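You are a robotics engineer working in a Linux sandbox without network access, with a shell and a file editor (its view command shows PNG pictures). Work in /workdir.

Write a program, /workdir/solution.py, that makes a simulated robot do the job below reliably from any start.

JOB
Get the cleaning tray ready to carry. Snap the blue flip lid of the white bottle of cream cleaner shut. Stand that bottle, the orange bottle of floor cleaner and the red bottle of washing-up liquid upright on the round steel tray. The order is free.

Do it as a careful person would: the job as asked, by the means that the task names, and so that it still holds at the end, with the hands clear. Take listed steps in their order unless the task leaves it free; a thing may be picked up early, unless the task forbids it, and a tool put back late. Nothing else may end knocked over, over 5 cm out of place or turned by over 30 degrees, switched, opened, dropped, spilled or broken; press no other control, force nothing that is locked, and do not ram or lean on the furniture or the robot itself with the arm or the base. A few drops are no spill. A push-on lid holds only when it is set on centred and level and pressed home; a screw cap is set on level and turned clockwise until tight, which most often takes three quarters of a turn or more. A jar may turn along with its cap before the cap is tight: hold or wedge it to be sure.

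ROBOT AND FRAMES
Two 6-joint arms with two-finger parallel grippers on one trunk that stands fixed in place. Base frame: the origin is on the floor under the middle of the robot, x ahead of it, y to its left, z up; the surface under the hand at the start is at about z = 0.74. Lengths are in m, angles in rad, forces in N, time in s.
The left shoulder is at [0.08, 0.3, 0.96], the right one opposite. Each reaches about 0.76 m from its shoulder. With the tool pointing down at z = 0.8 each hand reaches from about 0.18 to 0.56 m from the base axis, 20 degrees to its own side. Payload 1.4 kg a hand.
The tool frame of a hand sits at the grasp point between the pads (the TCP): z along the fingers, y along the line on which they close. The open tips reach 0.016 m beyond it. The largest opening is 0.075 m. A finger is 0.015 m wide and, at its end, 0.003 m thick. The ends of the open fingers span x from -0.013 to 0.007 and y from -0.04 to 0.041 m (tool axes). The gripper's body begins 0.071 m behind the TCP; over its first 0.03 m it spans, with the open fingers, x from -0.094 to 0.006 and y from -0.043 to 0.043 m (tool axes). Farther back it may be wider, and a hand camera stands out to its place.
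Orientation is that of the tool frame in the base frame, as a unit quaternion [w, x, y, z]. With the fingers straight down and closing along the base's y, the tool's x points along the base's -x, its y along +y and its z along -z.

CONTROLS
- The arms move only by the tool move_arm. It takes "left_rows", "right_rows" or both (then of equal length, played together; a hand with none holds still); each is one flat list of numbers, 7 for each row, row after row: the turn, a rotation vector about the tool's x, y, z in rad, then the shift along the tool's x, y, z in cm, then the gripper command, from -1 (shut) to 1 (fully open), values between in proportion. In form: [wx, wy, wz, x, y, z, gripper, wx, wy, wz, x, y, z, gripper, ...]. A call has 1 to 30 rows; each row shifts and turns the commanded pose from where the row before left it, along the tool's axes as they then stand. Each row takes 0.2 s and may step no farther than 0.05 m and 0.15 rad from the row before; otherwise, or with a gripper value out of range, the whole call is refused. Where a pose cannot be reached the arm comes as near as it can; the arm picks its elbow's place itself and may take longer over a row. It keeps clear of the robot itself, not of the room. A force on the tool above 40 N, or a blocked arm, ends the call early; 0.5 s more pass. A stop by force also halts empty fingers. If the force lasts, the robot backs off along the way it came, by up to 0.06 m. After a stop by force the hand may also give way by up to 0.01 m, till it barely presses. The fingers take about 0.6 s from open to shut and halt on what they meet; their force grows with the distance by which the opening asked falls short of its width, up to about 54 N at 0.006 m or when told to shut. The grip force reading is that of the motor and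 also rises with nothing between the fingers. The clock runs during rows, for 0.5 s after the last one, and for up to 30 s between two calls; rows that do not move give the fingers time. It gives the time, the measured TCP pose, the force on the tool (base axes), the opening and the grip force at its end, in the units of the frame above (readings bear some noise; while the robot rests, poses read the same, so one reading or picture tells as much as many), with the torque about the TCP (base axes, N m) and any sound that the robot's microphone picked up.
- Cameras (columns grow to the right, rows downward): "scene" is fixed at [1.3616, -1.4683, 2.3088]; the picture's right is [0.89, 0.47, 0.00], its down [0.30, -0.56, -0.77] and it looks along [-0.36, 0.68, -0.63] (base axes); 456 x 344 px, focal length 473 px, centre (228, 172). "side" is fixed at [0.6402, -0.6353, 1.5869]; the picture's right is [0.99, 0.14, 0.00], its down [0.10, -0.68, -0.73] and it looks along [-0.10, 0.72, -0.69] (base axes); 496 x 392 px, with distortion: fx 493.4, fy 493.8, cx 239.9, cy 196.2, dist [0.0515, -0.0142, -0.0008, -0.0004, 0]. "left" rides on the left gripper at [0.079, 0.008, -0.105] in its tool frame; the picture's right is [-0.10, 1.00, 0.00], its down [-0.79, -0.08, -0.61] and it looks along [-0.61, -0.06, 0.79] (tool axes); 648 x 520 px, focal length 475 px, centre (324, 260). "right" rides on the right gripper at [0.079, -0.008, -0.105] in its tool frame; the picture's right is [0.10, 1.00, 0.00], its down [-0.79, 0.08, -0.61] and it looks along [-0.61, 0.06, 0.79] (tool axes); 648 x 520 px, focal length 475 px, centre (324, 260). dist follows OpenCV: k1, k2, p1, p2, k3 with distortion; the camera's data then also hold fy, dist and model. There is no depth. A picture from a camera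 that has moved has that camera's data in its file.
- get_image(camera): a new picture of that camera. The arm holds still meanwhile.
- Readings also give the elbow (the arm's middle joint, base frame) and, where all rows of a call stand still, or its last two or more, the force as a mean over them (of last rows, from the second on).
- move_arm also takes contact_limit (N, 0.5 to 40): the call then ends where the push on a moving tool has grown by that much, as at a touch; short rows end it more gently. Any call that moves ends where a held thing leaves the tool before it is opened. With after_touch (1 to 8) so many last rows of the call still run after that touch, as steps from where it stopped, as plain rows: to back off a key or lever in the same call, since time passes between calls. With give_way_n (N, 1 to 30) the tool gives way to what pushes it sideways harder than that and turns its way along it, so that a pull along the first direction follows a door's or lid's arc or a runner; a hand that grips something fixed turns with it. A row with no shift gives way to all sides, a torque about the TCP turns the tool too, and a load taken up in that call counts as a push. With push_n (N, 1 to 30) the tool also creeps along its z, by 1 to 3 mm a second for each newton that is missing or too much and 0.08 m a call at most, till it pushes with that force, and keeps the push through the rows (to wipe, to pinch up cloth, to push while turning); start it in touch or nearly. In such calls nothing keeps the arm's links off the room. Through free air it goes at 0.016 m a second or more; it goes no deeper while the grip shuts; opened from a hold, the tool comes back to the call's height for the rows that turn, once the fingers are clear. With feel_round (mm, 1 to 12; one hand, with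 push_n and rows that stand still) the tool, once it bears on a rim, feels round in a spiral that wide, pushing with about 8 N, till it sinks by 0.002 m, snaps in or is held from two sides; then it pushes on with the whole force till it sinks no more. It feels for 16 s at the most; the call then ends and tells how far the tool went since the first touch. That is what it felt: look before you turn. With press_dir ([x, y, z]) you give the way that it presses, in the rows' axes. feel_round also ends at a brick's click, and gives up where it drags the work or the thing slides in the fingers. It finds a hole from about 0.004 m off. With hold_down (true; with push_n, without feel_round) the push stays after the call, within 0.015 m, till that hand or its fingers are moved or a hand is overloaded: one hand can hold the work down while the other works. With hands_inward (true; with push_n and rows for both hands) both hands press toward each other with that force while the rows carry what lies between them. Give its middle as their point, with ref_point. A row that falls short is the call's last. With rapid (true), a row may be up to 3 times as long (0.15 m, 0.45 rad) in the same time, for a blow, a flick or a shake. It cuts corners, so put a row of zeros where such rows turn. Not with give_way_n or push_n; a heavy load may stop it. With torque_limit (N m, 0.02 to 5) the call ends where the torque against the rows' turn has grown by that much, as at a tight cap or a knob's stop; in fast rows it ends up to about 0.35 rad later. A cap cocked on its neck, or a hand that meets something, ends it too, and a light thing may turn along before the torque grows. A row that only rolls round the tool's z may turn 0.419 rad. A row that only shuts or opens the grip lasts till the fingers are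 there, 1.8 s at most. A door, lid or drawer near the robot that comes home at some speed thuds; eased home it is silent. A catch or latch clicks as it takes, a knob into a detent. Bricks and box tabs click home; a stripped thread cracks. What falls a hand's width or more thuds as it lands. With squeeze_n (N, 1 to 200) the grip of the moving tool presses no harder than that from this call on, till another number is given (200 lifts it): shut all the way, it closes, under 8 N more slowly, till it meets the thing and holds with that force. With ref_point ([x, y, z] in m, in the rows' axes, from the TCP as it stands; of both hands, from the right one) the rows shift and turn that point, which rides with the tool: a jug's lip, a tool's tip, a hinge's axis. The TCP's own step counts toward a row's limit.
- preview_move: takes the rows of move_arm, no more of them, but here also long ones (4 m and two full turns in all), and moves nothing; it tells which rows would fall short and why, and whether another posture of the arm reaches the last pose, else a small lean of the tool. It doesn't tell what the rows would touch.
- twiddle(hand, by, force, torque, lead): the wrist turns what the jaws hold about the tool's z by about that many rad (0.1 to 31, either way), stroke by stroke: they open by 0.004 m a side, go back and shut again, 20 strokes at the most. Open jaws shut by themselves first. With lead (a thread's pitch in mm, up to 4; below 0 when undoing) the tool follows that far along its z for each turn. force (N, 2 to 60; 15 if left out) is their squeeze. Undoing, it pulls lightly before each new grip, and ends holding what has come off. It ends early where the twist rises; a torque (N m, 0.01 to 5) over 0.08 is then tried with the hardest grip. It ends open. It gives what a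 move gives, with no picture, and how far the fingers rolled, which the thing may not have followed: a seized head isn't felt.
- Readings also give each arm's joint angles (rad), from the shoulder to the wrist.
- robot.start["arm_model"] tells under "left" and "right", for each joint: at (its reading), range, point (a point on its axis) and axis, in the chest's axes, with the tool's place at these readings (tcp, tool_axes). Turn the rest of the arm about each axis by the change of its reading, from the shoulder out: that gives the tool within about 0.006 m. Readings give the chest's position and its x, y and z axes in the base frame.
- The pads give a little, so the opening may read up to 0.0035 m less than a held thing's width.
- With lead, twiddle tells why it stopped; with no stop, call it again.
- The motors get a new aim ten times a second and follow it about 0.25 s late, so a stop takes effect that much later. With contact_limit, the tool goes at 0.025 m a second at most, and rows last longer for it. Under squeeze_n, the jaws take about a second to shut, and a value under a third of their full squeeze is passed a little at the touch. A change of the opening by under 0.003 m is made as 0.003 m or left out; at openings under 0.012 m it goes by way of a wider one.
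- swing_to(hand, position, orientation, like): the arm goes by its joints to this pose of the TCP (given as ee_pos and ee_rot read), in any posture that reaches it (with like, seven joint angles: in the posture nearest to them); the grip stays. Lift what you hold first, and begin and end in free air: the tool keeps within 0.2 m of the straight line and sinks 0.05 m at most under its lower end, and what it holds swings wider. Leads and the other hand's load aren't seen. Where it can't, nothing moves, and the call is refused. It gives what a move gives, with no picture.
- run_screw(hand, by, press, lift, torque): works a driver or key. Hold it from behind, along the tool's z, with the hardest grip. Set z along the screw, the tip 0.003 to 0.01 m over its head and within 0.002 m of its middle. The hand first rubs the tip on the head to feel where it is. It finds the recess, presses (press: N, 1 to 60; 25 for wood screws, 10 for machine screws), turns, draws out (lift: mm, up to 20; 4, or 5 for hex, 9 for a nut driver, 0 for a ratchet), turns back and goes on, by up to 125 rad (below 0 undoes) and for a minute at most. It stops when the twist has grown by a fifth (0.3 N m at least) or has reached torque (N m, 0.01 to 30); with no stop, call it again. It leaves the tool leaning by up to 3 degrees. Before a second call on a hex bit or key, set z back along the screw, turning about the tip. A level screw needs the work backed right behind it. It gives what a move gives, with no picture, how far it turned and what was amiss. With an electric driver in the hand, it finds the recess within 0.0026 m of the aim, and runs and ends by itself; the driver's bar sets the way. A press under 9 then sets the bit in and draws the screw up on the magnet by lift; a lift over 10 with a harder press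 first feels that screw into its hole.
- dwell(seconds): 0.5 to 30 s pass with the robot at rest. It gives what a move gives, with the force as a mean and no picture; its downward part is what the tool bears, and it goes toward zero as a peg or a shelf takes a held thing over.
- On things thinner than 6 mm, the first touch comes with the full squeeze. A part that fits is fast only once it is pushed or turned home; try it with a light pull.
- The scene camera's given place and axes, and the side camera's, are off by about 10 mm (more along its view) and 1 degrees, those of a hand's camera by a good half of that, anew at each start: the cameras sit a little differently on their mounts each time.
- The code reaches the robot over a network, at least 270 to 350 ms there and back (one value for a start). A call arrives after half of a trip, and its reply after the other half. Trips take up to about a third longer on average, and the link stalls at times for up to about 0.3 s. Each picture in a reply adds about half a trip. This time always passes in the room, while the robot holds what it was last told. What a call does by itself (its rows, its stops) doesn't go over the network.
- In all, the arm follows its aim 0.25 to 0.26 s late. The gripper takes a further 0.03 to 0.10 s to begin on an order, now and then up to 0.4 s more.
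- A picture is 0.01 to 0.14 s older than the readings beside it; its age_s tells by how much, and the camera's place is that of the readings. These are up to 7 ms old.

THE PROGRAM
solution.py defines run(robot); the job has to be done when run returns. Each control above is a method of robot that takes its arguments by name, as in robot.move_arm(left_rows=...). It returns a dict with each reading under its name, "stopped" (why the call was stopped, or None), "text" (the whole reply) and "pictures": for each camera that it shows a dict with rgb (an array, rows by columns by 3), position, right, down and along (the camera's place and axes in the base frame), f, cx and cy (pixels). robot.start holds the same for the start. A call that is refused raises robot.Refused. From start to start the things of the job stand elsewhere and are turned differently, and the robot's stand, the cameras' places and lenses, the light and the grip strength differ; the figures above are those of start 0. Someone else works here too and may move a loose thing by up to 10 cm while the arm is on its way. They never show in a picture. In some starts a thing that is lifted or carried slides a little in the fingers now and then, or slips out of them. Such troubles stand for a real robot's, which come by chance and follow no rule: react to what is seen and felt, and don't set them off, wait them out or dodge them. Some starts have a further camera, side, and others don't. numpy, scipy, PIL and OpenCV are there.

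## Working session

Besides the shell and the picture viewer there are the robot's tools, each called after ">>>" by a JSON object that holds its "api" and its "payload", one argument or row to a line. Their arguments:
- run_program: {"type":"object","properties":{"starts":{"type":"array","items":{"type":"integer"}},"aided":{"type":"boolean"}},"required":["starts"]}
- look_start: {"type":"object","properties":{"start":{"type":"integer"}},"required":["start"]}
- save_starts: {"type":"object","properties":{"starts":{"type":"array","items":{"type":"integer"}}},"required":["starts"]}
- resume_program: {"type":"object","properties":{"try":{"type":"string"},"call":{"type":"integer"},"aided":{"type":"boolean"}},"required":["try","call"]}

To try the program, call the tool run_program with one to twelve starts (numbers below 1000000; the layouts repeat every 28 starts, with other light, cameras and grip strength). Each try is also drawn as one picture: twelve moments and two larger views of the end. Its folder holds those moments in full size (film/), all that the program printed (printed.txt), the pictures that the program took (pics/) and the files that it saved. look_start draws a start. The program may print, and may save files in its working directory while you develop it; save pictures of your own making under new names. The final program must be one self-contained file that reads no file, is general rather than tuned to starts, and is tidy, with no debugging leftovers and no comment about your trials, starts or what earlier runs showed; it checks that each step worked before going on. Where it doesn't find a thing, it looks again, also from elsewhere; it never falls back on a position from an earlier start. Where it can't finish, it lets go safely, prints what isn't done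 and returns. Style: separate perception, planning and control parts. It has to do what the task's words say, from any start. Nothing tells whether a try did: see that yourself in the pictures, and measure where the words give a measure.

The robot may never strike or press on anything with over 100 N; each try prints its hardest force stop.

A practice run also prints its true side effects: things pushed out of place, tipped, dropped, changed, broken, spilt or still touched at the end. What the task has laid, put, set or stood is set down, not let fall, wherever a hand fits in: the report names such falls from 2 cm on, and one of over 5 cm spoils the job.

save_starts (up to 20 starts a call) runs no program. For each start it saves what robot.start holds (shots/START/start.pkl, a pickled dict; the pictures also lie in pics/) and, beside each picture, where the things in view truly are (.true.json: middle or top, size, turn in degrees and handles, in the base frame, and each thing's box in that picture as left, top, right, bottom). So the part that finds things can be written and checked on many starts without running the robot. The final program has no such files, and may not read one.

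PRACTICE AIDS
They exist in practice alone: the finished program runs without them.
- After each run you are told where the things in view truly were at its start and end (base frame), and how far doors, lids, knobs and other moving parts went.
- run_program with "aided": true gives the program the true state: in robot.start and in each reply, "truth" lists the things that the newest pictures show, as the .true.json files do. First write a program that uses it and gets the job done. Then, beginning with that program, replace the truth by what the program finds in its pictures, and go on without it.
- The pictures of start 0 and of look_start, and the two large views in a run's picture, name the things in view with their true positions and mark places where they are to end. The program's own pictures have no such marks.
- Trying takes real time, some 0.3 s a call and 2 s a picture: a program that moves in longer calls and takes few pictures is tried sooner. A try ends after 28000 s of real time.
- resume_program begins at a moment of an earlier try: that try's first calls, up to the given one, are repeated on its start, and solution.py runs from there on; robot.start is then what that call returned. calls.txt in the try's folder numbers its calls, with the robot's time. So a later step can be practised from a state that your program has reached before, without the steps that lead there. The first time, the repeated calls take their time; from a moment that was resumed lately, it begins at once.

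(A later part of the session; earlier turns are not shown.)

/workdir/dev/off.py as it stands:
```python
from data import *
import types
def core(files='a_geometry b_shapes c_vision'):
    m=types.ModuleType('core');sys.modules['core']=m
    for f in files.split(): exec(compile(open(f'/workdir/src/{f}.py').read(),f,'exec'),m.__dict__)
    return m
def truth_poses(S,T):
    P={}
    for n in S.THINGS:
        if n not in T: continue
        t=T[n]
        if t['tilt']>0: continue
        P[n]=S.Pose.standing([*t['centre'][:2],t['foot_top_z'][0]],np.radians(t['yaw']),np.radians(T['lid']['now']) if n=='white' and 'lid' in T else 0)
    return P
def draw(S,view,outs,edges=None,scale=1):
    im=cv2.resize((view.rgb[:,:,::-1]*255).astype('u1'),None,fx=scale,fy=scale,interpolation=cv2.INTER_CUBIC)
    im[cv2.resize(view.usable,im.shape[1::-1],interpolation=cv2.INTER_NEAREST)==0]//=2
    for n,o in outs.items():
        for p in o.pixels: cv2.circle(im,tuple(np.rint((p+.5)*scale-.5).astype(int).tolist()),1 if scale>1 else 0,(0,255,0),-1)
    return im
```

```bash
cd /workdir && cat src/c_vision.py
```

```text
# ======================================================================================
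# Perception: pictures and outlines
# ======================================================================================

PAINTS = ("white", "orange", "red", "blue", "dark", "steel")
DIRECTIONS = 8
CHANCE = 0.2   # the evidence that an outline point finds at a wrong place
MOUNT_SPREAD = np.r_[[0.005] * 3, [0.009] * 3]


def paint_likeness(rgb):
    """For colours in 0..1, how well each fits each paint (last axis, in the order of PAINTS)."""
    hsv = cv2.cvtColor(np.ascontiguousarray(rgb, np.float32), cv2.COLOR_RGB2HSV)
    hue, saturation, value = wrap(hsv[..., 0] - 90, 360) + 90, hsv[..., 1], hsv[..., 2]
    lit = ramp(value, 0.05, 0.15)
    return np.stack([ramp(saturation, 0.5, 0.3) * ramp(value, 0.15, 0.3),
                     ramp(hue, 8, 15) * ramp(hue, 55, 45) * ramp(saturation, 0.3, 0.55) * lit,
                     ramp(hue, -25, -15) * ramp(hue, 20, 12) * ramp(saturation, 0.3, 0.55) * lit,
                     ramp(hue, 185, 200) * ramp(hue, 270, 250) * ramp(saturation, 0.15, 0.35) * ramp(value, 0.02, 0.08),
                     ramp(value, 0.8, 0.55) * ramp(saturation, 0.6, 0.4),
                     np.ones_like(value)], -1).astype(np.float32)


@dataclass(frozen=True)
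class ArmState:
    joints: np.ndarray
    gap: float


class View:
    """A picture with the place and the axes (right, down, along) of its camera."""

    def __init__(self, camera, picture, arms):
        self.camera, self.arms = camera, arms
        self.focal, self.centre = float(picture["f"]), np.array([picture["cx"], picture["cy"]], float) - 0.5
        rgb = np.asarray(picture["rgb"])[..., :3].astype(np.float32) / 255
        self.size = np.array(rgb.shape[1::-1])
        self.filled = np.ones(rgb.shape[:2], np.uint8)
        if picture.get("dist") is not None:
            rgb = self._straighten(rgb, picture)
        self.rgb = cv2.GaussianBlur(rgb, (0, 0), 0.6)
        axes = np.array([picture["right"], picture["down"], picture["along"]], float).T
        self.told_position, self.told_axes = np.array(picture["position"], float), Rotation.from_matrix(axes).as_matrix()
        self.position, self.axes = self.told_position, self.told_axes
        self.usable = self.filled
        self.slack = np.zeros(7)   # this picture's own shift and turn of the hand, and swelling of outlines
        self.reduced = {}

    def _straighten(self, rgb, picture):
        ideal = np.array([[self.focal, 0, self.centre[0]], [0, self.focal, self.centre[1]], [0, 0, 1]])
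        real = ideal.copy()
        real[1, 1] = picture.get("fy", self.focal)
        maps = cv2.initUndistortRectifyMap(real, np.array(picture["dist"], float), None, ideal,
                                           tuple(int(n) for n in self.size), cv2.CV_32FC1)
        self.filled = cv2.remap(self.filled, *maps, cv2.INTER_NEAREST)
        return cv2.remap(rgb, *maps, cv2.INTER_CUBIC, borderMode=cv2.BORDER_REPLICATE).clip(0, 1)

    def depth(self, points):
        return (points - self.position) @ self.axes[:, 2]

    def project(self, points):
        local = (points - self.position) @ self.axes
        return self.centre + self.focal * local[..., :2] / np.maximum(local[..., 2:], 0.01)

    def may_show(self, point, radius):
        local = (point - self.position) @ self.axes
        half = np.maximum(self.centre, self.size - self.centre) / self.focal
        return local[2] > 0 and bool(np.all(np.abs(local[:2]) - half * local[2] < radius * np.hypot(1, half)))

    def shows(self, pixels):
        column, row = np.moveaxis(np.rint(np.clip(pixels, 0, self.size - 1)).astype(int), -1, 0)
        inside = (column > 2) & (row > 2) & (column < self.size[0] - 3) & (row < self.size[1] - 3)
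        return inside & (self.usable[row, column] > 0)

    def sample(self, pixels):
        return cv2.remap(self.rgb, pixels.astype(np.float32), None, cv2.INTER_LINEAR, borderMode=cv2.BORDER_REPLICATE)

    def shrink_for(self, depth, grain):
        """The factor that makes a pixel about as large as the grain (m) at that depth."""
        return min((1, 2, 3, 4, 6, 8), key=lambda k: abs(np.log(k * max(depth, 0.1) / (grain * self.focal))))

    def layers(self, shrink):
        """Edge strength for each direction and likeness to each paint, in a smaller picture."""
        if shrink not in self.reduced:
            rgb = cv2.resize(self.rgb, None, fx=1 / shrink, fy=1 / shrink, interpolation=cv2.INTER_AREA)
            dx, dy = (cv2.Sobel(rgb, cv2.CV_32F, *order, scale=1 / 8) for order in ((1, 0), (0, 1)))
            angles = np.arange(DIRECTIONS) * np.pi / DIRECTIONS
            slope = np.stack([length(dx * np.cos(a) + dy * np.sin(a)) for a in angles], -1).astype(np.float32)
            steepest = slope.max(-1, keepdims=True)
            noise = 0.006 + 0.02 * rgb.mean(-1, keepdims=True)
            edges = (slope / (steepest + 1e-6)) ** 8 * steepest ** 2 / (steepest ** 2 + noise ** 2)
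            self.reduced[shrink] = edges, paint_likeness(rgb)
        return self.reduced[shrink]

    def evidence(self, pixels, normals, paints, shrink):
        """For outline points, 0..1: is there an edge of that direction with that paint inside it?"""
        edges, likeness = self.layers(shrink)
        limit = np.array(edges.shape[1::-1]) - 1

        def cell(offset):
            index = np.rint(np.clip((pixels + 0.5) / shrink - 0.5 + offset * normals, 0, limit)).astype(np.intp)
            return index[..., 1], index[..., 0]

        direction = np.rint(azimuth_of(normals) * DIRECTIONS / np.pi).astype(np.intp) % DIRECTIONS
        return edges[(*cell(0), direction)] * likeness[(*cell(-1.6), paints)]


@dataclass
class Outline:
    """Points on the visible outline of a thing, with the outward normals in the picture."""
    points: np.ndarray
    pixels: np.ndarray
    normals: np.ndarray
    paints: np.ndarray
    on_lid: np.ndarray

    def __len__(self):
        return len(self.points)

    def __getitem__(self, chosen):
        return Outline(*(column[chosen] for column in vars(self).values()))

    @staticmethod
    def join(outlines):
        return Outline(*map(np.concatenate, zip(*(vars(outline).values() for outline in outlines))))


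class Polygon:
    """The picture of a convex piece."""

    def __init__(self, view, points):
        pixels = view.project(points)
        order = cv2.convexHull(pixels.astype(np.float32), returnPoints=False)[:, 0]
        self.points, self.corners = points[order], pixels[order]
        sides = np.roll(self.corners, -1, 0) - self.corners
        self.lengths = length(sides) + 1e-9
        self.normals = sides[:, ::-1] * [1, -1] / self.lengths[:, None]

    def distance(self, pixels):
        return (pixels @ self.normals.T - dot(self.corners, self.normals)).max(1)

    def outline(self, view, spacing, paint, on_lid=False):
        ends = np.cumsum(self.lengths)
        count = int(np.clip(ends[-1] / spacing, 4, 400))
        along = (np.arange(count) + 0.5) * ends[-1] / count
        side = np.searchsorted(ends, along)
        share = ((ends[side] - along) / self.lengths[side])[:, None]
        points = share * self.points[side] + (1 - share) * np.roll(self.points, -1, 0)[side]
        return Outline(points, view.project(points), self.normals[side],
                       np.full(count, PAINTS.index(paint)), np.full(count, on_lid))


BODY_PIECES = {name: loft(bottle.body) for name, bottle in BOTTLES.items()}
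CAP_PIECES = {name: loft(bottle.cap) for name, bottle in BOTTLES.items()}
MIDDLE = {name: UP * (0.12 if name in BOTTLES else 0.02) for name in THINGS}


def clear_of(polygons, pixels, margin):
    clear = np.ones(len(pixels), bool)
    for polygon in polygons:
        clear &= polygon.distance(pixels) > margin
    return clear


def figure(view, name, pose, spacing):
    """The polygons that a thing covers, and its outline with a point about every so many metres."""
    step = max(2.0, spacing * view.focal / max(view.depth(pose.place(MIDDLE[name])), 0.25))
    if name == "tray":
        return [], Outline.join([Polygon(view, pose.place(circle)).outline(view, 1.5 * step, "steel")
                                 for circle in TRAY_RINGS])
    bottle = BOTTLES[name]
    lid = lid_pieces(pose.lid) if name == "white" else []
    body, cap, lid = ([Polygon(view, pose.place(piece)) for piece in pieces]
                      for pieces in (BODY_PIECES[name], CAP_PIECES[name], lid))
    top = cap + lid
    lower = Outline.join([polygon.outline(view, step, bottle.paint) for polygon in body])
    upper = Outline.join([polygon.outline(view, step / 2, bottle.cap_paint, polygon in lid) for polygon in top])
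    lower = lower[clear_of(body, lower.pixels + 0.1 * lower.normals, 0) & clear_of(top, lower.pixels, 1)]
    alike = top + body if bottle.cap_paint == bottle.paint else top
    upper = upper[clear_of(alike, upper.pixels + 0.1 * upper.normals, 0)]
    return body + top, Outline.join([lower, upper])


def behind_tray_wall(view, tray, points):
    rim = tray.origin[2] + TRAY_HEIGHT
    share = (rim - points[:, 2]) / np.maximum(view.position[2] - points[:, 2], 1e-3)
    crossing = points + share[:, None] * (view.position - points)
    inside, crosses_inside = (length((p - tray.origin)[:, :2]) < TRAY_RADIUS for p in (points, crossing))
    return (points[:, 2] < rim - 0.002) & (inside != crosses_inside)


def outlines(view, poses, spacing=0.006):
    """The outline of each thing in the picture, less what the other things or the robot hide."""
    figures = {name: figure(view, name, pose, spacing) for name, pose in poses.items()
               if view.may_show(pose.place(MIDDLE[name]), 0.16)}
    found = {}
    for name, (_, outline) in figures.items():
        outline = outline[view.shows(outline.pixels) & (view.depth(outline.points) > 0.05)]
        away = length(((outline.points if name == "tray" else poses[name].origin) - view.position)[..., :2])
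        seen = np.ones(len(outline), bool)
        if "tray" in poses:
            seen &= ~behind_tray_wall(view, poses["tray"], outline.points)
        for other, (polygons, _) in figures.items():
            if other != name:
                in_front = away < length((poses[other].origin - view.position)[:2])
                seen &= in_front | clear_of(polygons, outline.pixels, 2.5)
        if seen.sum() >= 8:
            found[name] = outline[seen]
    return found


def find_edges(view, outline, reach):
    """For each outline point, how far out the picture's edge lies (px) and how clear it is (0..1)."""
    step = max(0.5, reach / 8)
    depth = int(np.ceil(2.0 / step))
    offsets = np.arange(-int(reach / step) - depth, int(reach / step) + depth + 1) * step
    line = outline.pixels[:, None] + offsets[:, None] * outline.normals[:, None]
    tangents = outline.normals[:, None, ::-1] * [-1, 1]
    before, middle, after = (view.sample(line + shift * tangents) for shift in (-1.2, 0, 1.2))
    colour = (before + middle + after) / 3
    slope, skew = length(np.gradient(colour, step, axis=1)), length(after - before) / 2.4
    likeness = np.take_along_axis(paint_likeness(colour), outline.paints[:, None, None], 2)[..., 0]
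    noise = 0.006 + 0.02 * colour.mean(-1)
    clear = slope ** 2 / (slope ** 2 + noise ** 2 + 4 * skew ** 2) * np.roll(likeness, depth, 1)
    clear *= (slope >= np.roll(slope, 1, 1)) & (slope > np.roll(slope, -1, 1)) & (np.abs(offsets) <= reach)
    contrast = 1 + np.roll(likeness, depth, 1) - np.roll(likeness, -depth, 1)
    best = np.argmax(clear * contrast * np.sqrt(slope) * np.exp(-(offsets / reach) ** 2), 1).clip(1, len(offsets) - 2)
    rows = np.arange(len(best))
    low, peak, high = (slope[rows, best + k] for k in (-1, 0, 1))
    fraction = np.clip((high - low) / np.maximum(2 * (2 * peak - low - high), 1e-9), -0.5, 0.5)
    return offsets[best] + fraction * step, clear[rows, best]


def best_shift(view, outline, span, grain=0.003):
    """The shift within the span (px) that lays an outline best on the picture.
    Gives the offsets along its normals, how sure that is (0..1), and the shift's step (px)."""
    depth = np.median(view.depth(outline.points))
    shrink = max(view.shrink_for(depth, grain), view.shrink_for(view.focal, span / 20))
    steps = shrink * np.arange(-np.ceil(span / shrink), np.ceil(span / shrink) + 1)
    shifts = np.stack(np.meshgrid(steps, steps), -1).reshape(-1, 2)
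    sparse = outline[::len(outline) // 200 + 1]
    pixels = sparse.pixels + shifts[:, None]
    evidence = view.evidence(pixels, sparse.normals, sparse.paints, shrink)
    score = ((evidence - CHANCE) * view.shows(pixels)).mean(1) - 0.04 * (length(shifts) / span) ** 2
    return outline.normals @ shifts[score.argmax()], ramp(score.max(), 0.05, 0.25), shrink


def scan_table(views, name, guesses, low, high, tolerance):
    """Slides each guessed pose over a patch of the table. Gives the best pose and its score."""
    step, tile = 0.006, 25
    xs, ys = (np.arange(low[k], high[k] + step, step) for k in (0, 1))
    places = np.stack([*np.meshgrid(xs, ys, indexing="ij"), np.zeros((len(xs), len(ys)))], -1)
    scores = np.zeros((len(views), len(guesses), len(xs), len(ys)), np.float32)
    for (v, view), i, j in itertools.product(enumerate(views), range(0, len(xs), tile), range(0, len(ys), tile)):
        patch = places[i:i + tile, j:j + tile]
        centre = patch.mean((0, 1))
        middle = centre + guesses[0].place(MIDDLE[name])
        if not view.may_show(middle, 0.15):
            continue
        shrink = view.shrink_for(view.depth(middle), step)
        if name in BOTTLES and not paint_near(view, middle, BOTTLES[name].hallmark, shrink):
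            continue
        for g, guess in enumerate(guesses):
            outline = figure(view, name, replace(guess, origin=guess.origin + centre), 0.013)[1]
            pixels = view.project(outline.points + (patch - centre)[:, :, None])
            evidence = view.evidence(pixels, outline.normals, outline.paints, shrink)
            scores[v, g, i:i + tile, j:j + tile] = ((evidence - CHANCE) * view.shows(pixels)).mean(-1)
    reach = int(round(tolerance / step))
    disc = cv2.getStructuringElement(cv2.MORPH_ELLIPSE, (2 * reach + 1,) * 2)
    total = np.array([[cv2.dilate(layer, disc) for layer in layers] for layers in scores]).sum(0)
    total += 0.1 * scores.sum(0)
    g, i, j = np.unravel_index(total.argmax(), total.shape)
    return replace(guesses[g], origin=guesses[g].origin + places[i, j]), total[g, i, j]


def paint_near(view, point, paint, shrink):
    likeness = view.layers(shrink)[1][..., PAINTS.index(paint)]
    radius = 0.22 * view.focal / max(view.depth(point), 0.1)
    (left, top), (right, bottom) = ((view.project(point) + [[-radius], [radius]]) / shrink).clip(0, 1e4).astype(int)
    return np.count_nonzero(likeness[top:bottom, left:right] > 0.5) > 5


def finger_outlines(view, gap):
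    """The outline of the front part of each finger, for a view whose camera is given in the tool frame."""
    pieces = finger_pieces(gap)
    for finger in (pieces[:2], pieces[2:]):
        polygons = [Polygon(view, piece) for piece in finger]
        outline = Outline.join([polygon.outline(view, 4, "dark") for polygon in polygons])
        yield outline[view.shows(outline.pixels) & (outline.points[:, 2] > -0.025)
                      & clear_of(polygons, outline.pixels + outline.normals, 0)]


def find_mount(views):
    """How far a hand's camera sits off its told mount (shift and turn, tool axes), from its open fingers."""
    view = copy.copy(views[0])
    view.rgb = np.max([other.rgb for other in views], 0)   # the dark fingers stay, all else turns bright
    view.reduced = {}
    state = view.arms[view.camera]
    told = forward(BASE[view.camera], state.joints)[0].inverse() @ Pose(view.told_position, view.told_axes)

    def aim(error):
        view.position, view.axes = told.origin + error[:3], turn(error[3:]) @ told.axes
        return view

    def misfit(error):
        moved = dot(aim(error).project(outline.points) - outline.pixels, outline.normals)
        return np.r_[0.3 * weights * np.arcsinh(moved - offsets), error / MOUNT_SPREAD]

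    error = np.zeros(6)
    for reach in (60, 25, 8, 5, 3):
        fingers = list(finger_outlines(aim(error), state.gap))
        outline = Outline.join(fingers)
        if reach > 10:
            offsets, weights = np.concatenate([best_shift(view, finger, reach, 0.0005)[0] for finger in fingers]), 0.5
        else:
            offsets, weights = find_edges(view, outline, reach)
        error = least_squares(misfit, error, x_scale=MOUNT_SPREAD).x
    return error if np.mean(weights * (np.abs(offsets) < 1.5)) > 0.4 else None
```

```bash
cd /workdir && cat src/d_belief.py dev/tail.py dev/looks.py
```

```text
# ======================================================================================
# Perception: where things are
# ======================================================================================

def about(point):
    """Takes a shift and a turn about the point to the same motion told about the origin."""
    change = np.eye(6)
    change[:3, 3:] = np.cross(point, np.eye(3)).T
    return change


def spread(shift, rise, tilt, yaw, lid=0.0):
    """Standard deviations of a pose (m and degrees)."""
    return np.r_[shift, shift, rise, np.radians([tilt, tilt, yaw, lid])] + 1e-5


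ROUGHLY_FOUND = spread(0.025, 0.002, 0.3, 25, 3)
JUST_FOUND = spread(0.01, 0.003, 0.3, 12, 3)
DRIFT = spread(0.001, 0, 0, 1, 1)
SET_DOWN = spread(0.005, 0.002, 2, 4, 2)
IN_HAND = spread(0.008, 0.008, 2.5, 4, 2)
LID_MOVED = spread(0.002, 0.001, 0.3, 2, 10)


class Belief:
    """The things' poses and the errors of cameras and hands, kept by an iterated Kalman filter."""

    CAMERA_SPREAD = np.r_[[0.008] * 3, [0.011] * 3]
    HAND_SPREAD = np.r_[[0.025] * 6, 0.04, [0.003] * 3]
    HAND_SLACK = np.r_[[0.0022] * 3, [0.008] * 3, 0.3]
    CAMERA_SLACK = np.r_[[0.0002] * 3, [0.0002] * 3, 0.3]

    def __init__(self, fixed_cameras):
        spreads = {**dict.fromkeys(fixed_cameras, self.CAMERA_SPREAD), **dict.fromkeys(HANDS, self.HAND_SPREAD),
                   **dict.fromkeys(THINGS, JUST_FOUND)}
        ends = np.cumsum([len(values) for values in spreads.values()])
        self.block = {key: slice(end - len(spreads[key]), end) for key, end in zip(spreads, ends)}
        self.covariance = np.diag(np.concatenate(list(spreads.values())) ** 2)
        self.errors = np.zeros(ends[-1])
        self.mounts = {hand: np.zeros(6) for hand in HANDS}
        self.poses = {}
        self.support, self.sight = {}, {}

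    def copy(self):
        twin = copy.copy(self)
        twin.covariance, twin.errors, twin.poses = self.covariance.copy(), self.errors.copy(), dict(self.poses)
        return twin

    def put(self, name, pose, deviations):
        block = self.block[name]
        self.poses[name] = pose
        self.covariance[block] = self.covariance[:, block] = 0
        self.covariance[block, block] = np.diag(deviations ** 2)

    def loosen(self, name, deviations):
        self.covariance[self.block[name], self.block[name]] += np.diag(deviations ** 2)

    def deviation(self, name):
        return np.sqrt(np.diag(self.covariance)[self.block[name]])

    # -- cameras and hands

    def _hand_error(self, view):
        """The told tool pose, its believed shift and turn, and how these depend on the hand's unknowns."""
        tool, points, directions = forward(BASE[view.camera], view.arms[view.camera].joints)
        model = np.zeros((6, 10))
        model[:3, :6], model[3:, :6] = 0.2 * np.cross(directions, tool.origin - points).T, directions.T
        model[3:, 6] = directions[1] * (length((points[3] - points[0])[:2]) - 0.2)   # sag with the reach
        model[:3, 7:] = tool.axes
        return tool, 0.06 * model[:, 6] + model @ self.errors[self.block[view.camera]] + view.slack[:6], model

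    def tool_pose(self, view):
        """Where the hand that took a picture really was."""
        told, error, _ = self._hand_error(view)
        return Pose(told.origin + error[:3], turn(error[3:]) @ told.axes)

    def aim(self, view):
        """Sets a view's camera to its believed pose. Gives how that moves with its errors and with its slack."""
        if view.camera in HANDS:
            (tool, error, model), mount = self._hand_error(view), self.mounts[view.camera]
            pivot, turned = tool.origin, turn(tool.axes @ mount[3:]) @ view.told_axes
            offset = view.told_position + tool.axes @ mount[:3] - pivot
        else:
            pivot, offset, turned = view.told_position, np.zeros(3), view.told_axes
            error, model = self.errors[self.block[view.camera]] + view.slack[:6], np.eye(6)
        view.position, view.axes = pivot + error[:3] + turn(error[3:]) @ offset, turn(error[3:]) @ turned
        return about(pivot) @ model, about(pivot)

    def mask_robot(self, view):
        self.aim(view)
        covered = np.zeros_like(view.filled)
        for hand, state in view.arms.items():
            if hand == view.camera:
                for piece in finger_pieces(state.gap) + [PALM]:
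                    corners = np.rint(Polygon(view, self.tool_pose(view).place(piece)).corners).astype(np.int32)
                    cv2.fillConvexPoly(covered, corners, 1)
                    cv2.polylines(covered, [corners], True, 1, 13)
                continue
            centres, radii = arm_spheres(BASE[hand], state.joints, state.gap)
            for pixel, depth, radius in zip(view.project(centres), view.depth(centres), radii):
                if depth > 0.08:
                    size = int((radius + 0.004) * view.focal / depth)
                    cv2.circle(covered, tuple(int(n) for n in pixel), size, 1, -1)
        view.usable = view.filled & (1 - covered)

    # -- fitting

    def _slack_spread(self, view):
        return self.HAND_SLACK if view.camera in HANDS else self.CAMERA_SLACK

    def _slopes(self, view, name, outline, own, size):
        """How far (px) each outline point moves outward per unit of each unknown."""
        local = (outline.points - view.position) @ view.axes
        pull = np.c_[outline.normals, -dot(outline.normals, local[:, :2]) / local[:, 2]]
        pull = pull * (view.focal / local[:, 2:]) @ view.axes.T
        wrench = np.c_[pull, np.cross(outline.points, pull)]
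        pose, (by_error, by_slack) = self.poses[name], self.aim(view)
        on_hinge = np.cross(outline.points - pose.place(LID_PIVOT), pull) @ -pose.axes[:, 0]
        slopes = np.zeros((len(outline), size))
        slopes[:, self.block[name]] = np.c_[wrench @ about(pose.origin), on_hinge * outline.on_lid]
        slopes[:, self.block[view.camera]] = -wrench @ by_error
        slopes[:, own] = np.c_[-wrench @ by_slack, np.full(len(outline), name != "tray")]
        return slopes

    def _move(self, views, step):
        self.errors += step[:len(self.errors)]
        for name, pose in self.poses.items():
            change = step[self.block[name]]
            self.poses[name] = Pose(pose.origin + change[:3], turn(change[3:6]) @ pose.axes,
                                    max(0.0, pose.lid + change[6]))
        for view, slack in zip(views, step[len(self.errors):].reshape(-1, 7)):
            view.slack = view.slack + slack
            self.aim(view)

    def _measure(self, view, stage, own, covariance):
        """For each thing in a view: slopes, offsets to the picture, weights, and the offsets' grain (px)."""
        seen = outlines(view, self.poses)
        slopes = {name: self._slopes(view, name, outline, own, len(covariance)) for name, outline in seen.items()}
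        doubt = {name: np.sqrt(dot(rows @ covariance, rows).max()) for name, rows in slopes.items()}
        for name, outline in seen.items():
            if stage is None:
                offsets, weights, shrink = best_shift(view, outline, np.clip(3 * doubt[name], 4, 60))
                weights, grain = 0.2 * weights, shrink
            else:
                scale = view.focal / np.median(view.depth(outline.points))
                reach = stage * max(1.0, scale / 900)
                offsets, weights = find_edges(view, outline, reach)
                offsets = offsets - view.slack[6] * (name != "tray")
                grain = np.hypot(max(0.5, reach / 4), 0.0004 * scale)
            yield name, slopes[name], offsets, weights * np.ones(len(outline)), grain

    def fit(self, views, slides=2):
        """Takes in new pictures: first slides whole outlines into place, then snaps them to ever nearer edges."""
        size = len(self.errors)
        for view in views:
            view.slack = np.zeros(7)
            self.mask_robot(view)
        covariance = block_diag(self.covariance, *(np.diag(self._slack_spread(view) ** 2) for view in views))
        prior, moved = np.linalg.inv(covariance), np.zeros(len(covariance))
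        for stage in [None] * slides + [6, 6, 4, 4, 3, 2.5]:
            found = [item for k, view in enumerate(views)
                     for item in self._measure(view, stage, slice(size + 7 * k, size + 7 * k + 7), covariance)]
            if not found:
                break
            slopes, offsets, weights = (np.concatenate([item[k] for item in found]) for k in (1, 2, 3))
            grain = np.concatenate([np.full(len(item[2]), item[4]) for item in found])
            step = np.zeros(len(prior))
            for leniency in (4, 2, 1, 1):
                trust = 0.2 * weights / (grain ** 2 + ((offsets - slopes @ step) / leniency) ** 2)
                information = prior + slopes.T @ (slopes * trust[:, None])
                step = np.linalg.solve(information, slopes.T @ (trust * offsets) - prior @ moved)
            moved += step
            self._move(views, step)
            covariance = np.linalg.inv(information)
        self.covariance = covariance[:size, :size]
        self.sight = {name: sum(len(item[2]) for item in found if item[0] == name) for name in self.poses}
        self.support = {name: sum(np.sum(weights * (np.abs(offsets - rows @ step) < 2 * grain))
                                  for other, rows, offsets, weights, grain in found if other == name) / max(count, 1)
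                        for name, count in self.sight.items()}
        return self

    # -- searching

    def _search(self, views, name, low, high, tolerance, turns):
        """The likeliest standing pose of a thing in a patch of the table."""
        for view in views:
            self.mask_robot(view)
        lid = self.poses[name].lid if name in self.poses else LID_AJAR * (name == "white")
        yaws = np.arange(turns * (2 if lid > LID_NEARLY_SHUT else 1)) * np.pi / turns if name in BOTTLES else [0.0]
        return scan_table(views, name, [Pose.standing(TABLE * UP, yaw, lid) for yaw in yaws], low, high, tolerance)[0]

    def _reconsider(self, views, names, radius, slides):
        """Seeks the named things anew around where they seem to be, and takes the poses that fit better."""
        best = self.copy().fit(views, slides)
        centres = {name: best.poses[name].origin for name in names}
        found = {name: best._search(views, name, centre - radius, centre + radius, 0.006, 9) for name, centre in centres.items()}
        for name, pose in found.items():
            rival = self.copy()
            rival.put(name, pose, JUST_FOUND)
            if rival.fit(views, slides).support[name] > best.support[name] + 0.03:
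                self.put(name, pose, JUST_FOUND)
                best = rival

    def discover(self, views, names, low, high):
        """Finds things of which nothing is known."""
        for name in names:
            self.put(name, self._search(views, name, low, high, 0.04, 3), ROUGHLY_FOUND)
        self._reconsider(views, [name for name in names if name in BOTTLES], 0.02, 4)
        self.fit(views, 4)

    def follow(self, views, held=None):
        """Takes in new pictures. What has left its place is sought in the neighbourhood."""
        for name in THINGS:
            self.loosen(name, DRIFT)
        trial = self.copy().fit(views)
        doubtful = [name for name in trial.doubtful(0.42) if name != held]
        if doubtful:
            self._reconsider(views, doubtful, 0.13, 2)
            trial = self.copy().fit(views)
        vars(self).update(vars(trial))

    def doubtful(self, least):
        """The things that the last pictures should show well, but that have less support than that in them."""
        return [name for name in THINGS if self.sight[name] > 40 and self.support[name] < least]


# ---------------------------------------------------------------- development log (not part of the final program)
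import pickle, time, traceback
np.set_printoptions(precision=3, suppress=True, linewidth=200)
_NAMES = {'cream cleaner': 'white', 'cleaner bottle': 'orange', 'washing-up liquid': 'red', 'round tray': 'tray', 'cream cleaner flip lid': 'lid'}
class _Spy:
    def __init__(s, robot): s.r = robot; s.start = robot.start; s.Refused = robot.Refused; s.n = 0; s.truth = {}; s.t = 0; s.pics = []; s.last = None
    def __getattr__(s, k):
        f = getattr(s.r, k)
        def call(**kw):
            s.n += 1
            try: r = f(**kw)
            except s.Refused as e: print(f'   #{s.n} refused', e); raise
            s.t = r.get('time_s', s.t)
            if k == 'get_image':
                s.pics.append((kw['camera'], r['pictures'][kw['camera']]))
                s.truth.update({_NAMES[x['name']]: x for x in r.get('truth', []) if x['name'] in _NAMES})
            else:
                s.last = r
                ex = [x for x in r['text'].split('\n') if x and not any(w in x for w in ('_ee_', '_ft_', 'finger_gap', 'gripper_force', 'joint angles', '_elbow', 'chest', 'time_s', 'joints allow', 'mean force', 'stops so far', 'pictures'))]
                if ex: print(f'   #{s.n} !!', ex)
            return r
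        return call
def _wrap(cls, name, show=lambda *a: ''):
    f = getattr(cls, name)
    def g(self, *a, **k):
        print(f'#{SPY.n} t={SPY.t:.0f} {name}', show(self, *a)); return f(self, *a, **k)
    setattr(cls, name, g)
def _mv(m): return f"{m.name} {hand_of(m.side)} pick {m.pick} place {m.place} worry {m.taking_worry:.2f} {m.place_worry:.2f}"
_wrap(Job, 'transfer', lambda s, m: _mv(m)); _wrap(Job, 'put'); _wrap(Job, 'set_down', lambda s, a, st: f'gap {a.gap}'); _wrap(Job, 'withdraw'); _wrap(Job, 'shut_lid'); _wrap(Job, 'relay'); _wrap(Job, 'survey')
_wrap(Arm, 'load', lambda s, f: f'{length(s.force):.0f}->{length(f):.0f} gap {s.gap} off {(s.pose.origin - s.stance[:3]) * 1000} F {SPY.last[s.hand + "_ft_force"]}')
def _logged(name):
    f = globals()[name]
    def g(*a, **k):
        t = time.time(); r = f(*a, **k); print('  ', name, [x if isinstance(x, (str, bool, np.bool_)) else round(float(x), 2) for x in r if np.isscalar(x)], f'{time.time() - t:.0f}s'); return r
    globals()[name] = g
for _n in ('plan_deliveries', 'plan_press', 'plan_relay'): _logged(_n)
_look = Job.look
def _row(job):
    B = job.belief; row = ''
    for n, p in B.poses.items():
        row += f' | {n[0]} s{B.support.get(n, 0):.2f}/{B.sight.get(n, 0)}'
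        t = SPY.truth.get(n)
        if t:
            mid = p.place([0, 0, {'white': .1027, 'orange': .124, 'red': .1125, 'tray': .023}[n]]); e = (mid - t['centre']) * 1000
            row += f" {e[0]:.0f},{e[1]:.0f},{e[2]:.0f}" + (f" y{np.degrees(wrap(p.yaw - np.radians(t['yaw']), np.pi)):.0f} t{np.degrees(p.tilt):.0f}/{t['tilt']:.0f}" if n != 'tray' else '')
        else: row += f" {p.origin[0]:.3f},{p.origin[1]:.3f},{p.origin[2]:.3f} y{np.degrees(p.yaw):.0f} t{np.degrees(p.tilt):.0f}"
        if n == 'white': row += f" L{np.degrees(p.lid):.0f}" + (f"/{SPY.truth['lid']['now']:.0f}" if 'lid' in SPY.truth else '')
    return row
def _state(B): return dict(vars(B), poses={n: (p.origin, p.axes, p.lid) for n, p in B.poses.items()}, errors=B.errors.copy(), covariance=B.covariance.copy(), mounts=dict(B.mounts))
def look(self, *cams):
    SPY.truth = {}; t = time.process_time()
    r = _look(self, *cams)
    busy = [a for a in self.arms.values() if a.stance[2] < 1.08]
    print(f"  #{SPY.n} look {''.join(c[0] if c != 'side' else 'd' for c in cams)}{_row(self)}", *(f'| off {((a.pose.origin - a.stance[:3]) * 1000).round().astype(int)}' for a in busy), r or '', f'{time.process_time() - t:.1f}s')
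    return r
Job.look = look
def _record(name):
    f = getattr(Belief, name)
    def g(self, views, *a):
        rec = dict(kind=name, n=SPY.n, belief=_state(self), args=a, truth=dict(SPY.truth), views=[(v.camera, dict(p, rgb=cv2.imencode('.jpg', np.asarray(p['rgb']), [1, 97])[1]), {h: (s.joints, s.gap) for h, s in v.arms.items()}) for v, (c, p) in zip(views, SPY.pics[-len(views):])])
        LOOKS.append(rec); r = f(self, views, *a); rec['after'] = _state(self); SPY.pics = []; return r
    setattr(Belief, name, g)
_record('follow'); _record('discover')
LOOKS = []
_run = run
def run(robot):
    global SPY
    SPY = _Spy(robot)
    try: _run(SPY)
    finally: pickle.dump(LOOKS, open('looks.pkl', 'wb')); print('calls', SPY.n, 'cpu', round(time.process_time()))
from off import *
S=core('a_geometry b_shapes c_vision d_belief e_plan')
def looks(run): return pickle.load(open(glob.glob(f'/workdir/runs/{run}*')[0]+'/looks.pkl','rb'))
def belief(st):
    B=S.Belief.__new__(S.Belief);vars(B).update(st);B.poses={n:S.Pose(*p) for n,p in st['poses'].items()};B.errors=B.errors.copy();B.covariance=B.covariance.copy();return B
def views_of(rec): return [S.View(c,dict(p,rgb=cv2.imdecode(p['rgb'],1)),{h:S.ArmState(*s) for h,s in a.items()}) for c,p,a in rec['views']]
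def show(run,ns,cams=None,out='/workdir/v/a.png',cols=3,scale=.75):
    ims=[];lab=[]
    for rec in looks(run):
        if rec['n'] not in ns: continue
        B=belief(rec['after']);V=views_of(rec);B.fit(V,1)
        for v in V:
            if cams and v.camera not in cams: continue
            im=draw(S,v,S.outlines(v,B.poses),scale=2)
            ims.append(cv2.resize(im,(648,520),interpolation=cv2.INTER_AREA));lab.append(f"{rec['n']} {v.camera}")
    mont(ims,cols,out,scale,lab)
if __name__=='__main__': show(sys.argv[1],eval(sys.argv[2]),sys.argv[3].split(',') if len(sys.argv)>3 else None)
```

```bash
cd /workdir && cat src/e_plan.py
```

```text
# ======================================================================================
# Planning: clearances
# ======================================================================================

class Trouble(Exception):
    """A step cannot be planned, or did not go as planned."""


def profile(bottle):
    """Heights, half lengths and half widths of a hull that only narrows upward."""
    heights, lengths, widths = np.array([section[:3] for section in bottle.body + bottle.cap]).T / 1000
    levels = np.linspace(0, heights[-1], 26)
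    return levels, *(np.maximum.accumulate(np.interp(levels - 0.006, heights, size)[::-1])[::-1]
                     for size in (lengths, widths))


PROFILES = {name: profile(bottle) for name, bottle in BOTTLES.items()}


def worry(margin, comfort):
    """0 for a comfortable margin, 1 for none, and steeply more below that."""
    return np.maximum(1 - margin / comfort, 0) ** 3


def gap_to_bottle(name, pose, spheres):
    centres, radii = spheres
    x, y, z = np.moveaxis((centres - pose.origin[..., None, :]) @ pose.axes, -1, 0)
    levels, lengths, widths = PROFILES[name]
    width = np.interp(z, levels, widths)
    beside = np.sqrt(np.maximum(np.abs(x) - np.interp(z, levels, lengths) + width, 0) ** 2 + y ** 2) - width
    beyond = np.maximum(z - levels[-1], -z)
    distance = np.where((beside > 0) & (beyond > 0), np.sqrt(beside ** 2 + beyond ** 2), np.maximum(beside, beyond))
    if pose.lid > LID_NEARLY_SHUT:
        middle = pose.place(lid_pieces(pose.lid)[0].mean(0))
        distance = np.minimum(distance, length(centres - middle[..., None, :]) - 0.02)
    return (distance - radii).min(-1)


def gap_to_shelf(spheres):
    centres, radii = spheres
    outside = np.stack([centres[..., 0], np.abs(centres[..., 1]), centres[..., 2]], -1) - SHELF_CORNER
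    return (length(np.maximum(outside, 0)) + np.minimum(outside.max(-1), 0) - radii).min(-1)


def gap_to_idle_arm(stance, hand, spheres):
    """An arm at its lookout is taken as a thick upright wall from its base to its hand."""
    centres, radii = spheres
    span = (stance[:3] + 0.05 * heading(stance[3]) - BASE[hand])[:2]
    relative = (centres - BASE[hand])[..., :2]
    along = np.clip(relative @ span / (span @ span), 0, 1)
    return (length(relative - along[..., None] * span) - 0.07 - radii).min(-1)


def footprint(name, pose):
    """Three spheres in a row that make up a bottle's cross-section."""
    _, (half_length, *_), (half_width, *_) = PROFILES[name]
    return pose.place([[k * (half_length - half_width), 0, 0.05] for k in (-1, 0, 1)]), half_width


def radial_span(name, pose, tray):
    """The least and the greatest distance of a bottle's foot from the tray's axis."""
    centres, radius = footprint(name, pose)
    away = length((centres - tray.origin)[..., :2])
    return away.min(-1) - radius, away.max(-1) + radius


def reach_out(base, stance, gap, load=0.0):
    """The spheres of an arm in a stance, and the worry about its reach, its joints' stops and the trunk."""
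    joints, spare = inverse(base, Pose.of_stance(stance))
    command = joints + lead_for(base, joints, load * UP) if load else joints
    room = np.minimum(np.minimum(joints, command) - JOINT_LOW, JOINT_HIGH - np.maximum(joints, command))
    room[..., 2] = JOINT_HIGH[2] - joints[..., 2]
    centres, radii = arm_spheres(base, joints, gap)
    return (centres, radii), (worry(spare + 0.001, 0.02) + worry(room.min(-1) - 0.02, 0.2)
                              + worry(gap_to_shelf((centres, radii)) - 0.01, 0.03))


class Worktop:
    """The part of the table that is known to be there: what the things spanned when first seen."""

    def __init__(self, poses):
        points = [poses[name].origin for name in BOTTLES] + list(poses["tray"].place(TRAY_RINGS[1][::4]))
        self.corners = cv2.convexHull(np.array(points, np.float32)[:, :2].copy())[:, 0]
        sides = np.roll(self.corners, -1, 0) - self.corners
        self.normals = sides[:, ::-1] * [1, -1] / length(sides)[:, None]
        self.low, self.high = self.corners.min(0), self.corners.max(0)

    def inset(self, points):
        return (dot(self.corners, self.normals) - points[..., :2] @ self.normals.T).min(-1)


def evolve(cost, low, high, size, rounds, seeds=()):
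    """Differential evolution over a box. Gives the best genes and their cost."""
    rng = np.random.default_rng(0)
    genes = rng.uniform(low, high, (size, len(low)))
    genes[:len(seeds)] = np.reshape(seeds, (-1, len(low)))
    values = cost(genes)
    for _ in range(rounds):
        first, second = genes[rng.integers(size, size=(2, size))]
        leader = genes[np.argsort(values)[rng.integers(size // 8, size=size)]]
        mutant = genes + rng.uniform(0.3, 0.9, (size, 1)) * (leader - genes + first - second)
        trial = np.where(rng.random(genes.shape) < rng.uniform(0.2, 1.2, (size, 1)), mutant, genes).clip(low, high)
        tried = cost(trial)
        better = tried < values
        genes[better], values[better] = trial[better], tried[better]
    return genes[values.argmin()], values.min()


# ======================================================================================
# Planning: which bottle goes where, and how it is held
# ======================================================================================

OPEN_TO_TAKE, OPEN_TO_LEAVE = 0.026, 0.016   # the fingers' opening beyond a cap's width
STEEPEST_GRIP = 0.8
RELAY_COST = 0.5


def base_of(side):
    return np.where(np.asarray(side)[..., None] > 0, BASE["left"], BASE["right"])


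def hand_of(side):
    return "left" if side > 0 else "right"


def bearing(base, point):
    return azimuth_of(point - base)


def stance_at(point, azimuth, pitch):
    return np.stack(np.broadcast_arrays(*np.moveaxis(point, -1, 0), azimuth, pitch), -1)


def grip_stance(name, pose, azimuth, pitch):
    return stance_at(pose.place(BOTTLES[name].grip_height * UP), azimuth, pitch)


def backed_off(stance, back=0.04, up=0.015):
    return stance_at(stance[..., :3] - back * heading(stance[..., 3]) + up * UP, stance[..., 3], stance[..., 4])


def ease_of_taking(name, poses, base, stance):
    """The worry about taking a bottle in a stance: for the arm alone, and for each other bottle as it stands."""
    bottle = BOTTLES[name]
    (at, own), (before, _) = (reach_out(base, where, bottle.grip_width + OPEN_TO_TAKE, bottle.weight)
                              for where in (stance, backed_off(stance)))
    both = np.concatenate([at[0], before[0]], -2), np.tile(at[1], 2)
    own = own + 0.03 * wrap(stance[..., 3] - bearing(base, stance[..., :3])) ** 2
    if poses[name].lid > LID_NEARLY_SHUT:
        own = own + 2 * np.sin(stance[..., 3] - poses[name].yaw - np.pi / 2) ** 2 \
            + 3 * (np.sin(stance[..., 3] - poses[name].yaw) < 0)
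    return own, {other: worry(gap_to_bottle(other, poses[other], both), 0.02) for other in BOTTLES if other != name}


class Transfer:
    """A bottle taken by a hand and stood at a goal; or arrays of candidates for that."""

    def __init__(self, name, poses, side, goal, pick_azimuth, place_azimuth, pitch):
        self.name, self.side, self.goal = name, side, goal
        self.pick = grip_stance(name, poses[name], pick_azimuth, pitch)
        self.place = grip_stance(name, goal, place_azimuth, pitch)
        bottle, base = BOTTLES[name], base_of(side)
        self.pick_worry, self.pick_crowding = ease_of_taking(name, poses, base, self.pick)
        self.spheres, own = reach_out(base, self.place, bottle.grip_width + OPEN_TO_LEAVE, bottle.weight)
        self.place_worry = own + 0.05 * wrap(place_azimuth - bearing(base, goal.origin)) ** 2 + 0.1 * (pitch - 0.35) ** 2
        self.footprint = footprint(name, goal)

    @property
    def taking_worry(self):
        return self.pick_worry + sum(self.pick_crowding.values())

    def crowding(self, other, pose, comfort=0.024):
        """The worry about standing the bottle at its goal while another one has that pose."""
        return worry(gap_to_bottle(other, pose, self.spheres), 0.02) + worry(gap_to_bottle(other, pose, self.footprint), comfort)


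def delivery(name, poses, genes):
    """The transfer onto the tray for the genes: slot x and y, yaw, the hand's swivel, its pitch, and which hand."""
    x, y, yaw, swivel, pitch, side = np.moveaxis(genes, -1, 0)
    foot = poses["tray"].origin + np.stack([x, y, FLOOR_HEIGHT + 0 * x], -1)
    place, straight = bearing(base_of(side), foot) + swivel, bearing(base_of(side), poses[name].origin)
    pick = straight + wrap(place - (yaw - poses[name].yaw) - straight, np.pi)
    goal = Pose.standing(foot, poses[name].yaw + place - pick)
    return Transfer(name, poses, side, goal, pick, place, pitch)


DELIVERY_LOW = np.array([-0.08, -0.08, -np.pi, -0.8, 0.0, -1])
DELIVERY_HIGH = np.array([0.08, 0.08, np.pi, 0.8, STEEPEST_GRIP, 1])


def plan_deliveries(poses, waiting, relays, earlier):
    """Slots and an order for the waiting bottles. Gives each one's genes, the first one,
    whether that must be stood somewhere else on the way, and the plan's cost."""
    side, swivel, pitch = (grid.ravel() for grid in np.meshgrid((-1, 1), np.linspace(-1.2, 1.2, 17), np.linspace(0, STEEPEST_GRIP, 7)))
    access = {name: ease_of_taking(name, poses, base_of(side), grip_stance(
        name, poses[name], bearing(base_of(side), poses[name].origin) + swivel, pitch)) for name in waiting}
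    orders = list(itertools.permutations(waiting))

    def pick_costs(move, gone):
        own, crowding = access[move.name]
        standing = [other for other in crowding if other not in gone]
        return (move.pick_worry + sum(move.pick_crowding[other] for other in standing),
                RELAY_COST * (1 + relays[move.name]) + np.min(own + sum(crowding[other] for other in standing)))

    def costs(genes):
        moves = {name: delivery(name, poses, genes[..., 6 * k:6 * k + 6]) for k, name in enumerate(waiting)}
        pairs = [(name, other) for name in waiting for other in BOTTLES if other != name]
        before = {(name, other): moves[name].crowding(other, poses[other]) for name, other in pairs}
        after = {(name, other): moves[name].crowding(other, moves[other].goal) for name, other in pairs if other in moves}
        alone = sum(move.place_worry + worry(FLOOR_RADIUS + 0.005 - radial_span(name, move.goal, poses["tray"])[1], 0.018)
                    for name, move in moves.items())
        totals = []
        for order in orders:
            gone = {name: order[:k] for k, name in enumerate(order)}
            totals.append(alone + sum(np.minimum(*pick_costs(moves[name], gone[name])) for name in order)
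                          + sum((after if other in gone[name] else before)[name, other] for name, other in pairs))
        return np.array(totals)

    seeds = [np.concatenate([earlier[name] for name in waiting])] if earlier.keys() >= set(waiting) else []
    genes, cost = evolve(lambda genes: costs(genes).min(0), np.tile(DELIVERY_LOW, len(waiting)),
                         np.tile(DELIVERY_HIGH, len(waiting)), 25 * len(waiting), 100 * len(waiting), seeds)
    plan = dict(zip(waiting, genes.reshape(-1, 6)))
    first = orders[costs(genes).argmin()][0]
    direct, relayed = pick_costs(delivery(first, poses, plan[first]), ())
    return plan, first, relayed < direct, cost


def resting_worry(move, poses, worktop):
    """The worry about standing a bottle on the bare table."""
    return (move.place_worry + worry(worktop.inset(move.goal.origin) + 0.015, 0.03)
            + worry(radial_span(move.name, move.goal, poses["tray"])[0] - TRAY_RADIUS - 0.01, 0.04)
            + worry(gap_to_shelf(move.footprint), 0.06) + 0.2 * length(move.goal.origin - poses[move.name].origin)
            + sum(move.crowding(other, poses[other], 0.06) for other in BOTTLES if other != move.name))


def plan_relay(name, poses, worktop, next_step):
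    """A transfer to a spot on the table from where the next step, given as a worry about the poses, is easy."""
    def transfer(genes):
        x, y, pick_swivel, place_swivel, pitch, side = np.moveaxis(genes, -1, 0)
        foot = np.stack([x, y, TABLE + 0 * x], -1)
        pick, place = bearing(base_of(side), poses[name].origin) + pick_swivel, bearing(base_of(side), foot) + place_swivel
        return Transfer(name, poses, side, Pose.standing(foot, poses[name].yaw + place - pick, poses[name].lid), pick, place, pitch)

    def cost(genes):
        move = transfer(genes)
        return move.taking_worry + resting_worry(move, poses, worktop) + next_step({**poses, name: move.goal})

    genes, least = evolve(cost, np.r_[worktop.low, -1.2, -1.2, 0, -1], np.r_[worktop.high, 1.2, 1.2, STEEPEST_GRIP, 1], 120, 100)
    return transfer(genes), least


def plan_rest(name, hand, stance, poses, worktop):
    """A transfer that takes a held bottle to the nearest free spot on the table."""
    def transfer(genes):
        x, y, place = np.moveaxis(genes, -1, 0)
        goal = Pose.standing(np.stack([x, y, TABLE + 0 * x], -1), poses[name].yaw + place - stance[3], poses[name].lid)
        return Transfer(name, poses, SIDE[hand], goal, stance[3], place, stance[4])

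    return transfer(evolve(lambda genes: resting_worry(transfer(genes), poses, worktop),
                           np.r_[worktop.low, -2], np.r_[worktop.high, 2], 80, 50)[0])


# ======================================================================================
# Planning: the lid
# ======================================================================================

FINGERTIP = np.array([FINGER_UNDERSIDE, 0, TIP_REACH])
LID_STROKE = np.array([[0, 0.058, 0.27], [0, 0.056, 0.235], [0, 0.035, 0.235], [0, 0.015, 0.235], [0, -0.005, 0.235]])
LID_PRESS = np.array([0, -0.01, LID_TOP + 0.003])   # like the stroke: the fingertip's place in the bottle's frame
HARDEST_PRESS = 32.0


def fingertip_stance(point, azimuth, pitch):
    return stance_at(point - Pose.of_stance(stance_at(0 * point, azimuth, pitch)).place(FINGERTIP), azimuth, pitch)


def pressing_worry(poses, side, swivel, pitch):
    """The worry about folding the lid over with a fingertip and pressing it home."""
    bottle, base = poses["white"], base_of(side)
    azimuth = bearing(base, bottle.origin) + swivel
    along_stroke = -dot(heading(azimuth), bottle.axes[..., 1])
    total = worry(along_stroke + 0.35, 0.7) + 0.1 * swivel ** 2 + 0.5 * (pitch - 0.85) ** 2
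    for point, load in ((LID_STROKE[0], 0), (LID_STROKE[1], 0), (LID_PRESS, -HARDEST_PRESS)):
        spheres, own = reach_out(base, fingertip_stance(bottle.place(point), azimuth, pitch), 0.0, load)
        total = total + own + sum(worry(gap_to_bottle(other, poses[other], spheres), 0.025) for other in ("orange", "red"))
    return total


def plan_press(poses):
    """The hand, azimuth and pitch for shutting the lid, and the worry about it."""
    (side, swivel, pitch), least = evolve(lambda genes: pressing_worry(poses, *genes.T),
                                          np.array([-1, -1.3, 0.2]), np.array([1, 1.3, 1.2]), 80, 30)
    return hand_of(side), bearing(base_of(side), poses["white"].origin) + swivel, pitch, least


# ======================================================================================
# Planning: ways through the air
# ======================================================================================

LOW_CARRY, HIGH_CARRY = 0.022, 0.066   # the foot's height over the table, away from the tray and over its rim


def lookout(hand, azimuth, radius=0.27, height=1.09, pitch=np.radians(72)):
    """A stance high over the table from which the hand's camera looks out over it."""
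    return stance_at(BASE[hand] * [1, 1, 0] + radius * heading(azimuth) + height * UP, azimuth, pitch)


def plan_lookout(hand, targets, busy):
    """The lookout that faces the targets best and leaves room for the other arm's stances."""
    spheres = reach_out(BASE[OTHER[hand]], np.array(busy), FULL_GAP)[0]
    wanted = np.mean(bearing(BASE[hand], np.array(targets)))
    return min((lookout(hand, azimuth) for azimuth in np.radians(np.arange(-70, 71, 5))),
               key=lambda stance: abs(stance[3] - wanted) + 50 * worry(gap_to_idle_arm(stance, hand, spheres).min(), 0.07))


class Way:
    """The search for a clear way between two stances, with or without a bottle in the hand."""

    def __init__(self, hand, gap, poses, idle, worktop, held=None):
        self.hand, self.gap, self.poses, self.idle, self.worktop, self.held = hand, gap, poses, idle, worktop, held

    def plan(self, start, goal):
        """The stances to hop through."""
        self.start, self.goal = start, goal
        span = np.tile([0.25, 0.25, 0, 0.6, 0] if self.held else [0.25, 0.25, 0.25, 0.8, 0.6], 2)
        genes = evolve(self._cost, -span, span, 32, 30, [0 * span])[0]
        stances = self._stances(genes, 40)
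        steps, clearance, strain = self._survey(stances)
        if clearance.min() < min(0.004, clearance[0] - 0.003) or strain.max() > max(1.5, strain[0] + 0.5):
            raise Trouble(f"no clear way for the {self.hand} hand")
        longest = np.clip(1.5 * clearance[1:], 0.03, 0.05 if self.held else 0.13)
        chosen = []
        for leg, effort in enumerate(np.cumsum((steps / longest).reshape(3, -1), 1)):
            marks = np.linspace(0, effort[-1], int(np.ceil(effort[-1])) + 1)[1:]
            chosen += list(40 * leg + 1 + np.searchsorted(effort, marks - 1e-9))
        return stances[chosen]

    def _carried(self, stances):
        pose = self.poses[self.held]
        return Pose.standing(stances[..., :3] - BOTTLES[self.held].grip_height * UP, pose.yaw + stances[..., 3] - self.start[3])

    def _stances(self, genes, count):
        """Points along three legs whose two corners the genes shift off the straight line."""
        shares = np.linspace(0, 3, 3 * count + 1)[:, None]
        corners = np.maximum(1 - np.abs(shares - [1, 2]), 0) @ genes.reshape(*genes.shape[:-1], 2, 5)
        stances = self.start + shares / 3 * (self.goal - self.start) + corners
        if self.held:
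            to_rim = radial_span(self.held, self._carried(stances), self.poses["tray"])[0] - TRAY_RADIUS
            lift = LOW_CARRY + (HIGH_CARRY - LOW_CARRY) * ramp(to_rim, 0.055, 0.02)
            stances[..., 2] = TABLE + lift + BOTTLES[self.held].grip_height
        return stances

    def _survey(self, stances):
        """Along a way: the lengths of its steps, its clearance, and the worry about the arm's reach."""
        spheres, strain = reach_out(BASE[self.hand], stances, self.gap, BOTTLES[self.held].weight if self.held else 0)
        bodies = [spheres] + ([footprint(self.held, self._carried(stances))] if self.held else [])
        gaps = [gap_to_bottle(name, self.poses[name], body) for name in BOTTLES if name != self.held for body in bodies]
        gaps += [gap_to_idle_arm(self.idle, OTHER[self.hand], spheres), gap_to_shelf(bodies[-1]),
                 (spheres[0][..., 2] - spheres[1]).min(-1) - TABLE - TRAY_HEIGHT]
        return length(np.diff(spheres[0], axis=-3)).max(-1), np.min(gaps, 0), strain

    def _cost(self, genes):
        stances = self._stances(genes, 12)
        steps, clearance, strain = self._survey(stances)
        price = 1 + 8 * strain + 8 * worry(clearance, 0.05) + 40 * worry(clearance, 0.015)
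        if self.held:
            height = stances[..., 2] - TABLE - LOW_CARRY - BOTTLES[self.held].grip_height
            price = price + 30 * height + 3 * worry(self.worktop.inset(stances) + 0.05, 0.05)
        return (steps * (price[..., 1:] + price[..., :-1]) / 2).sum(-1)
```

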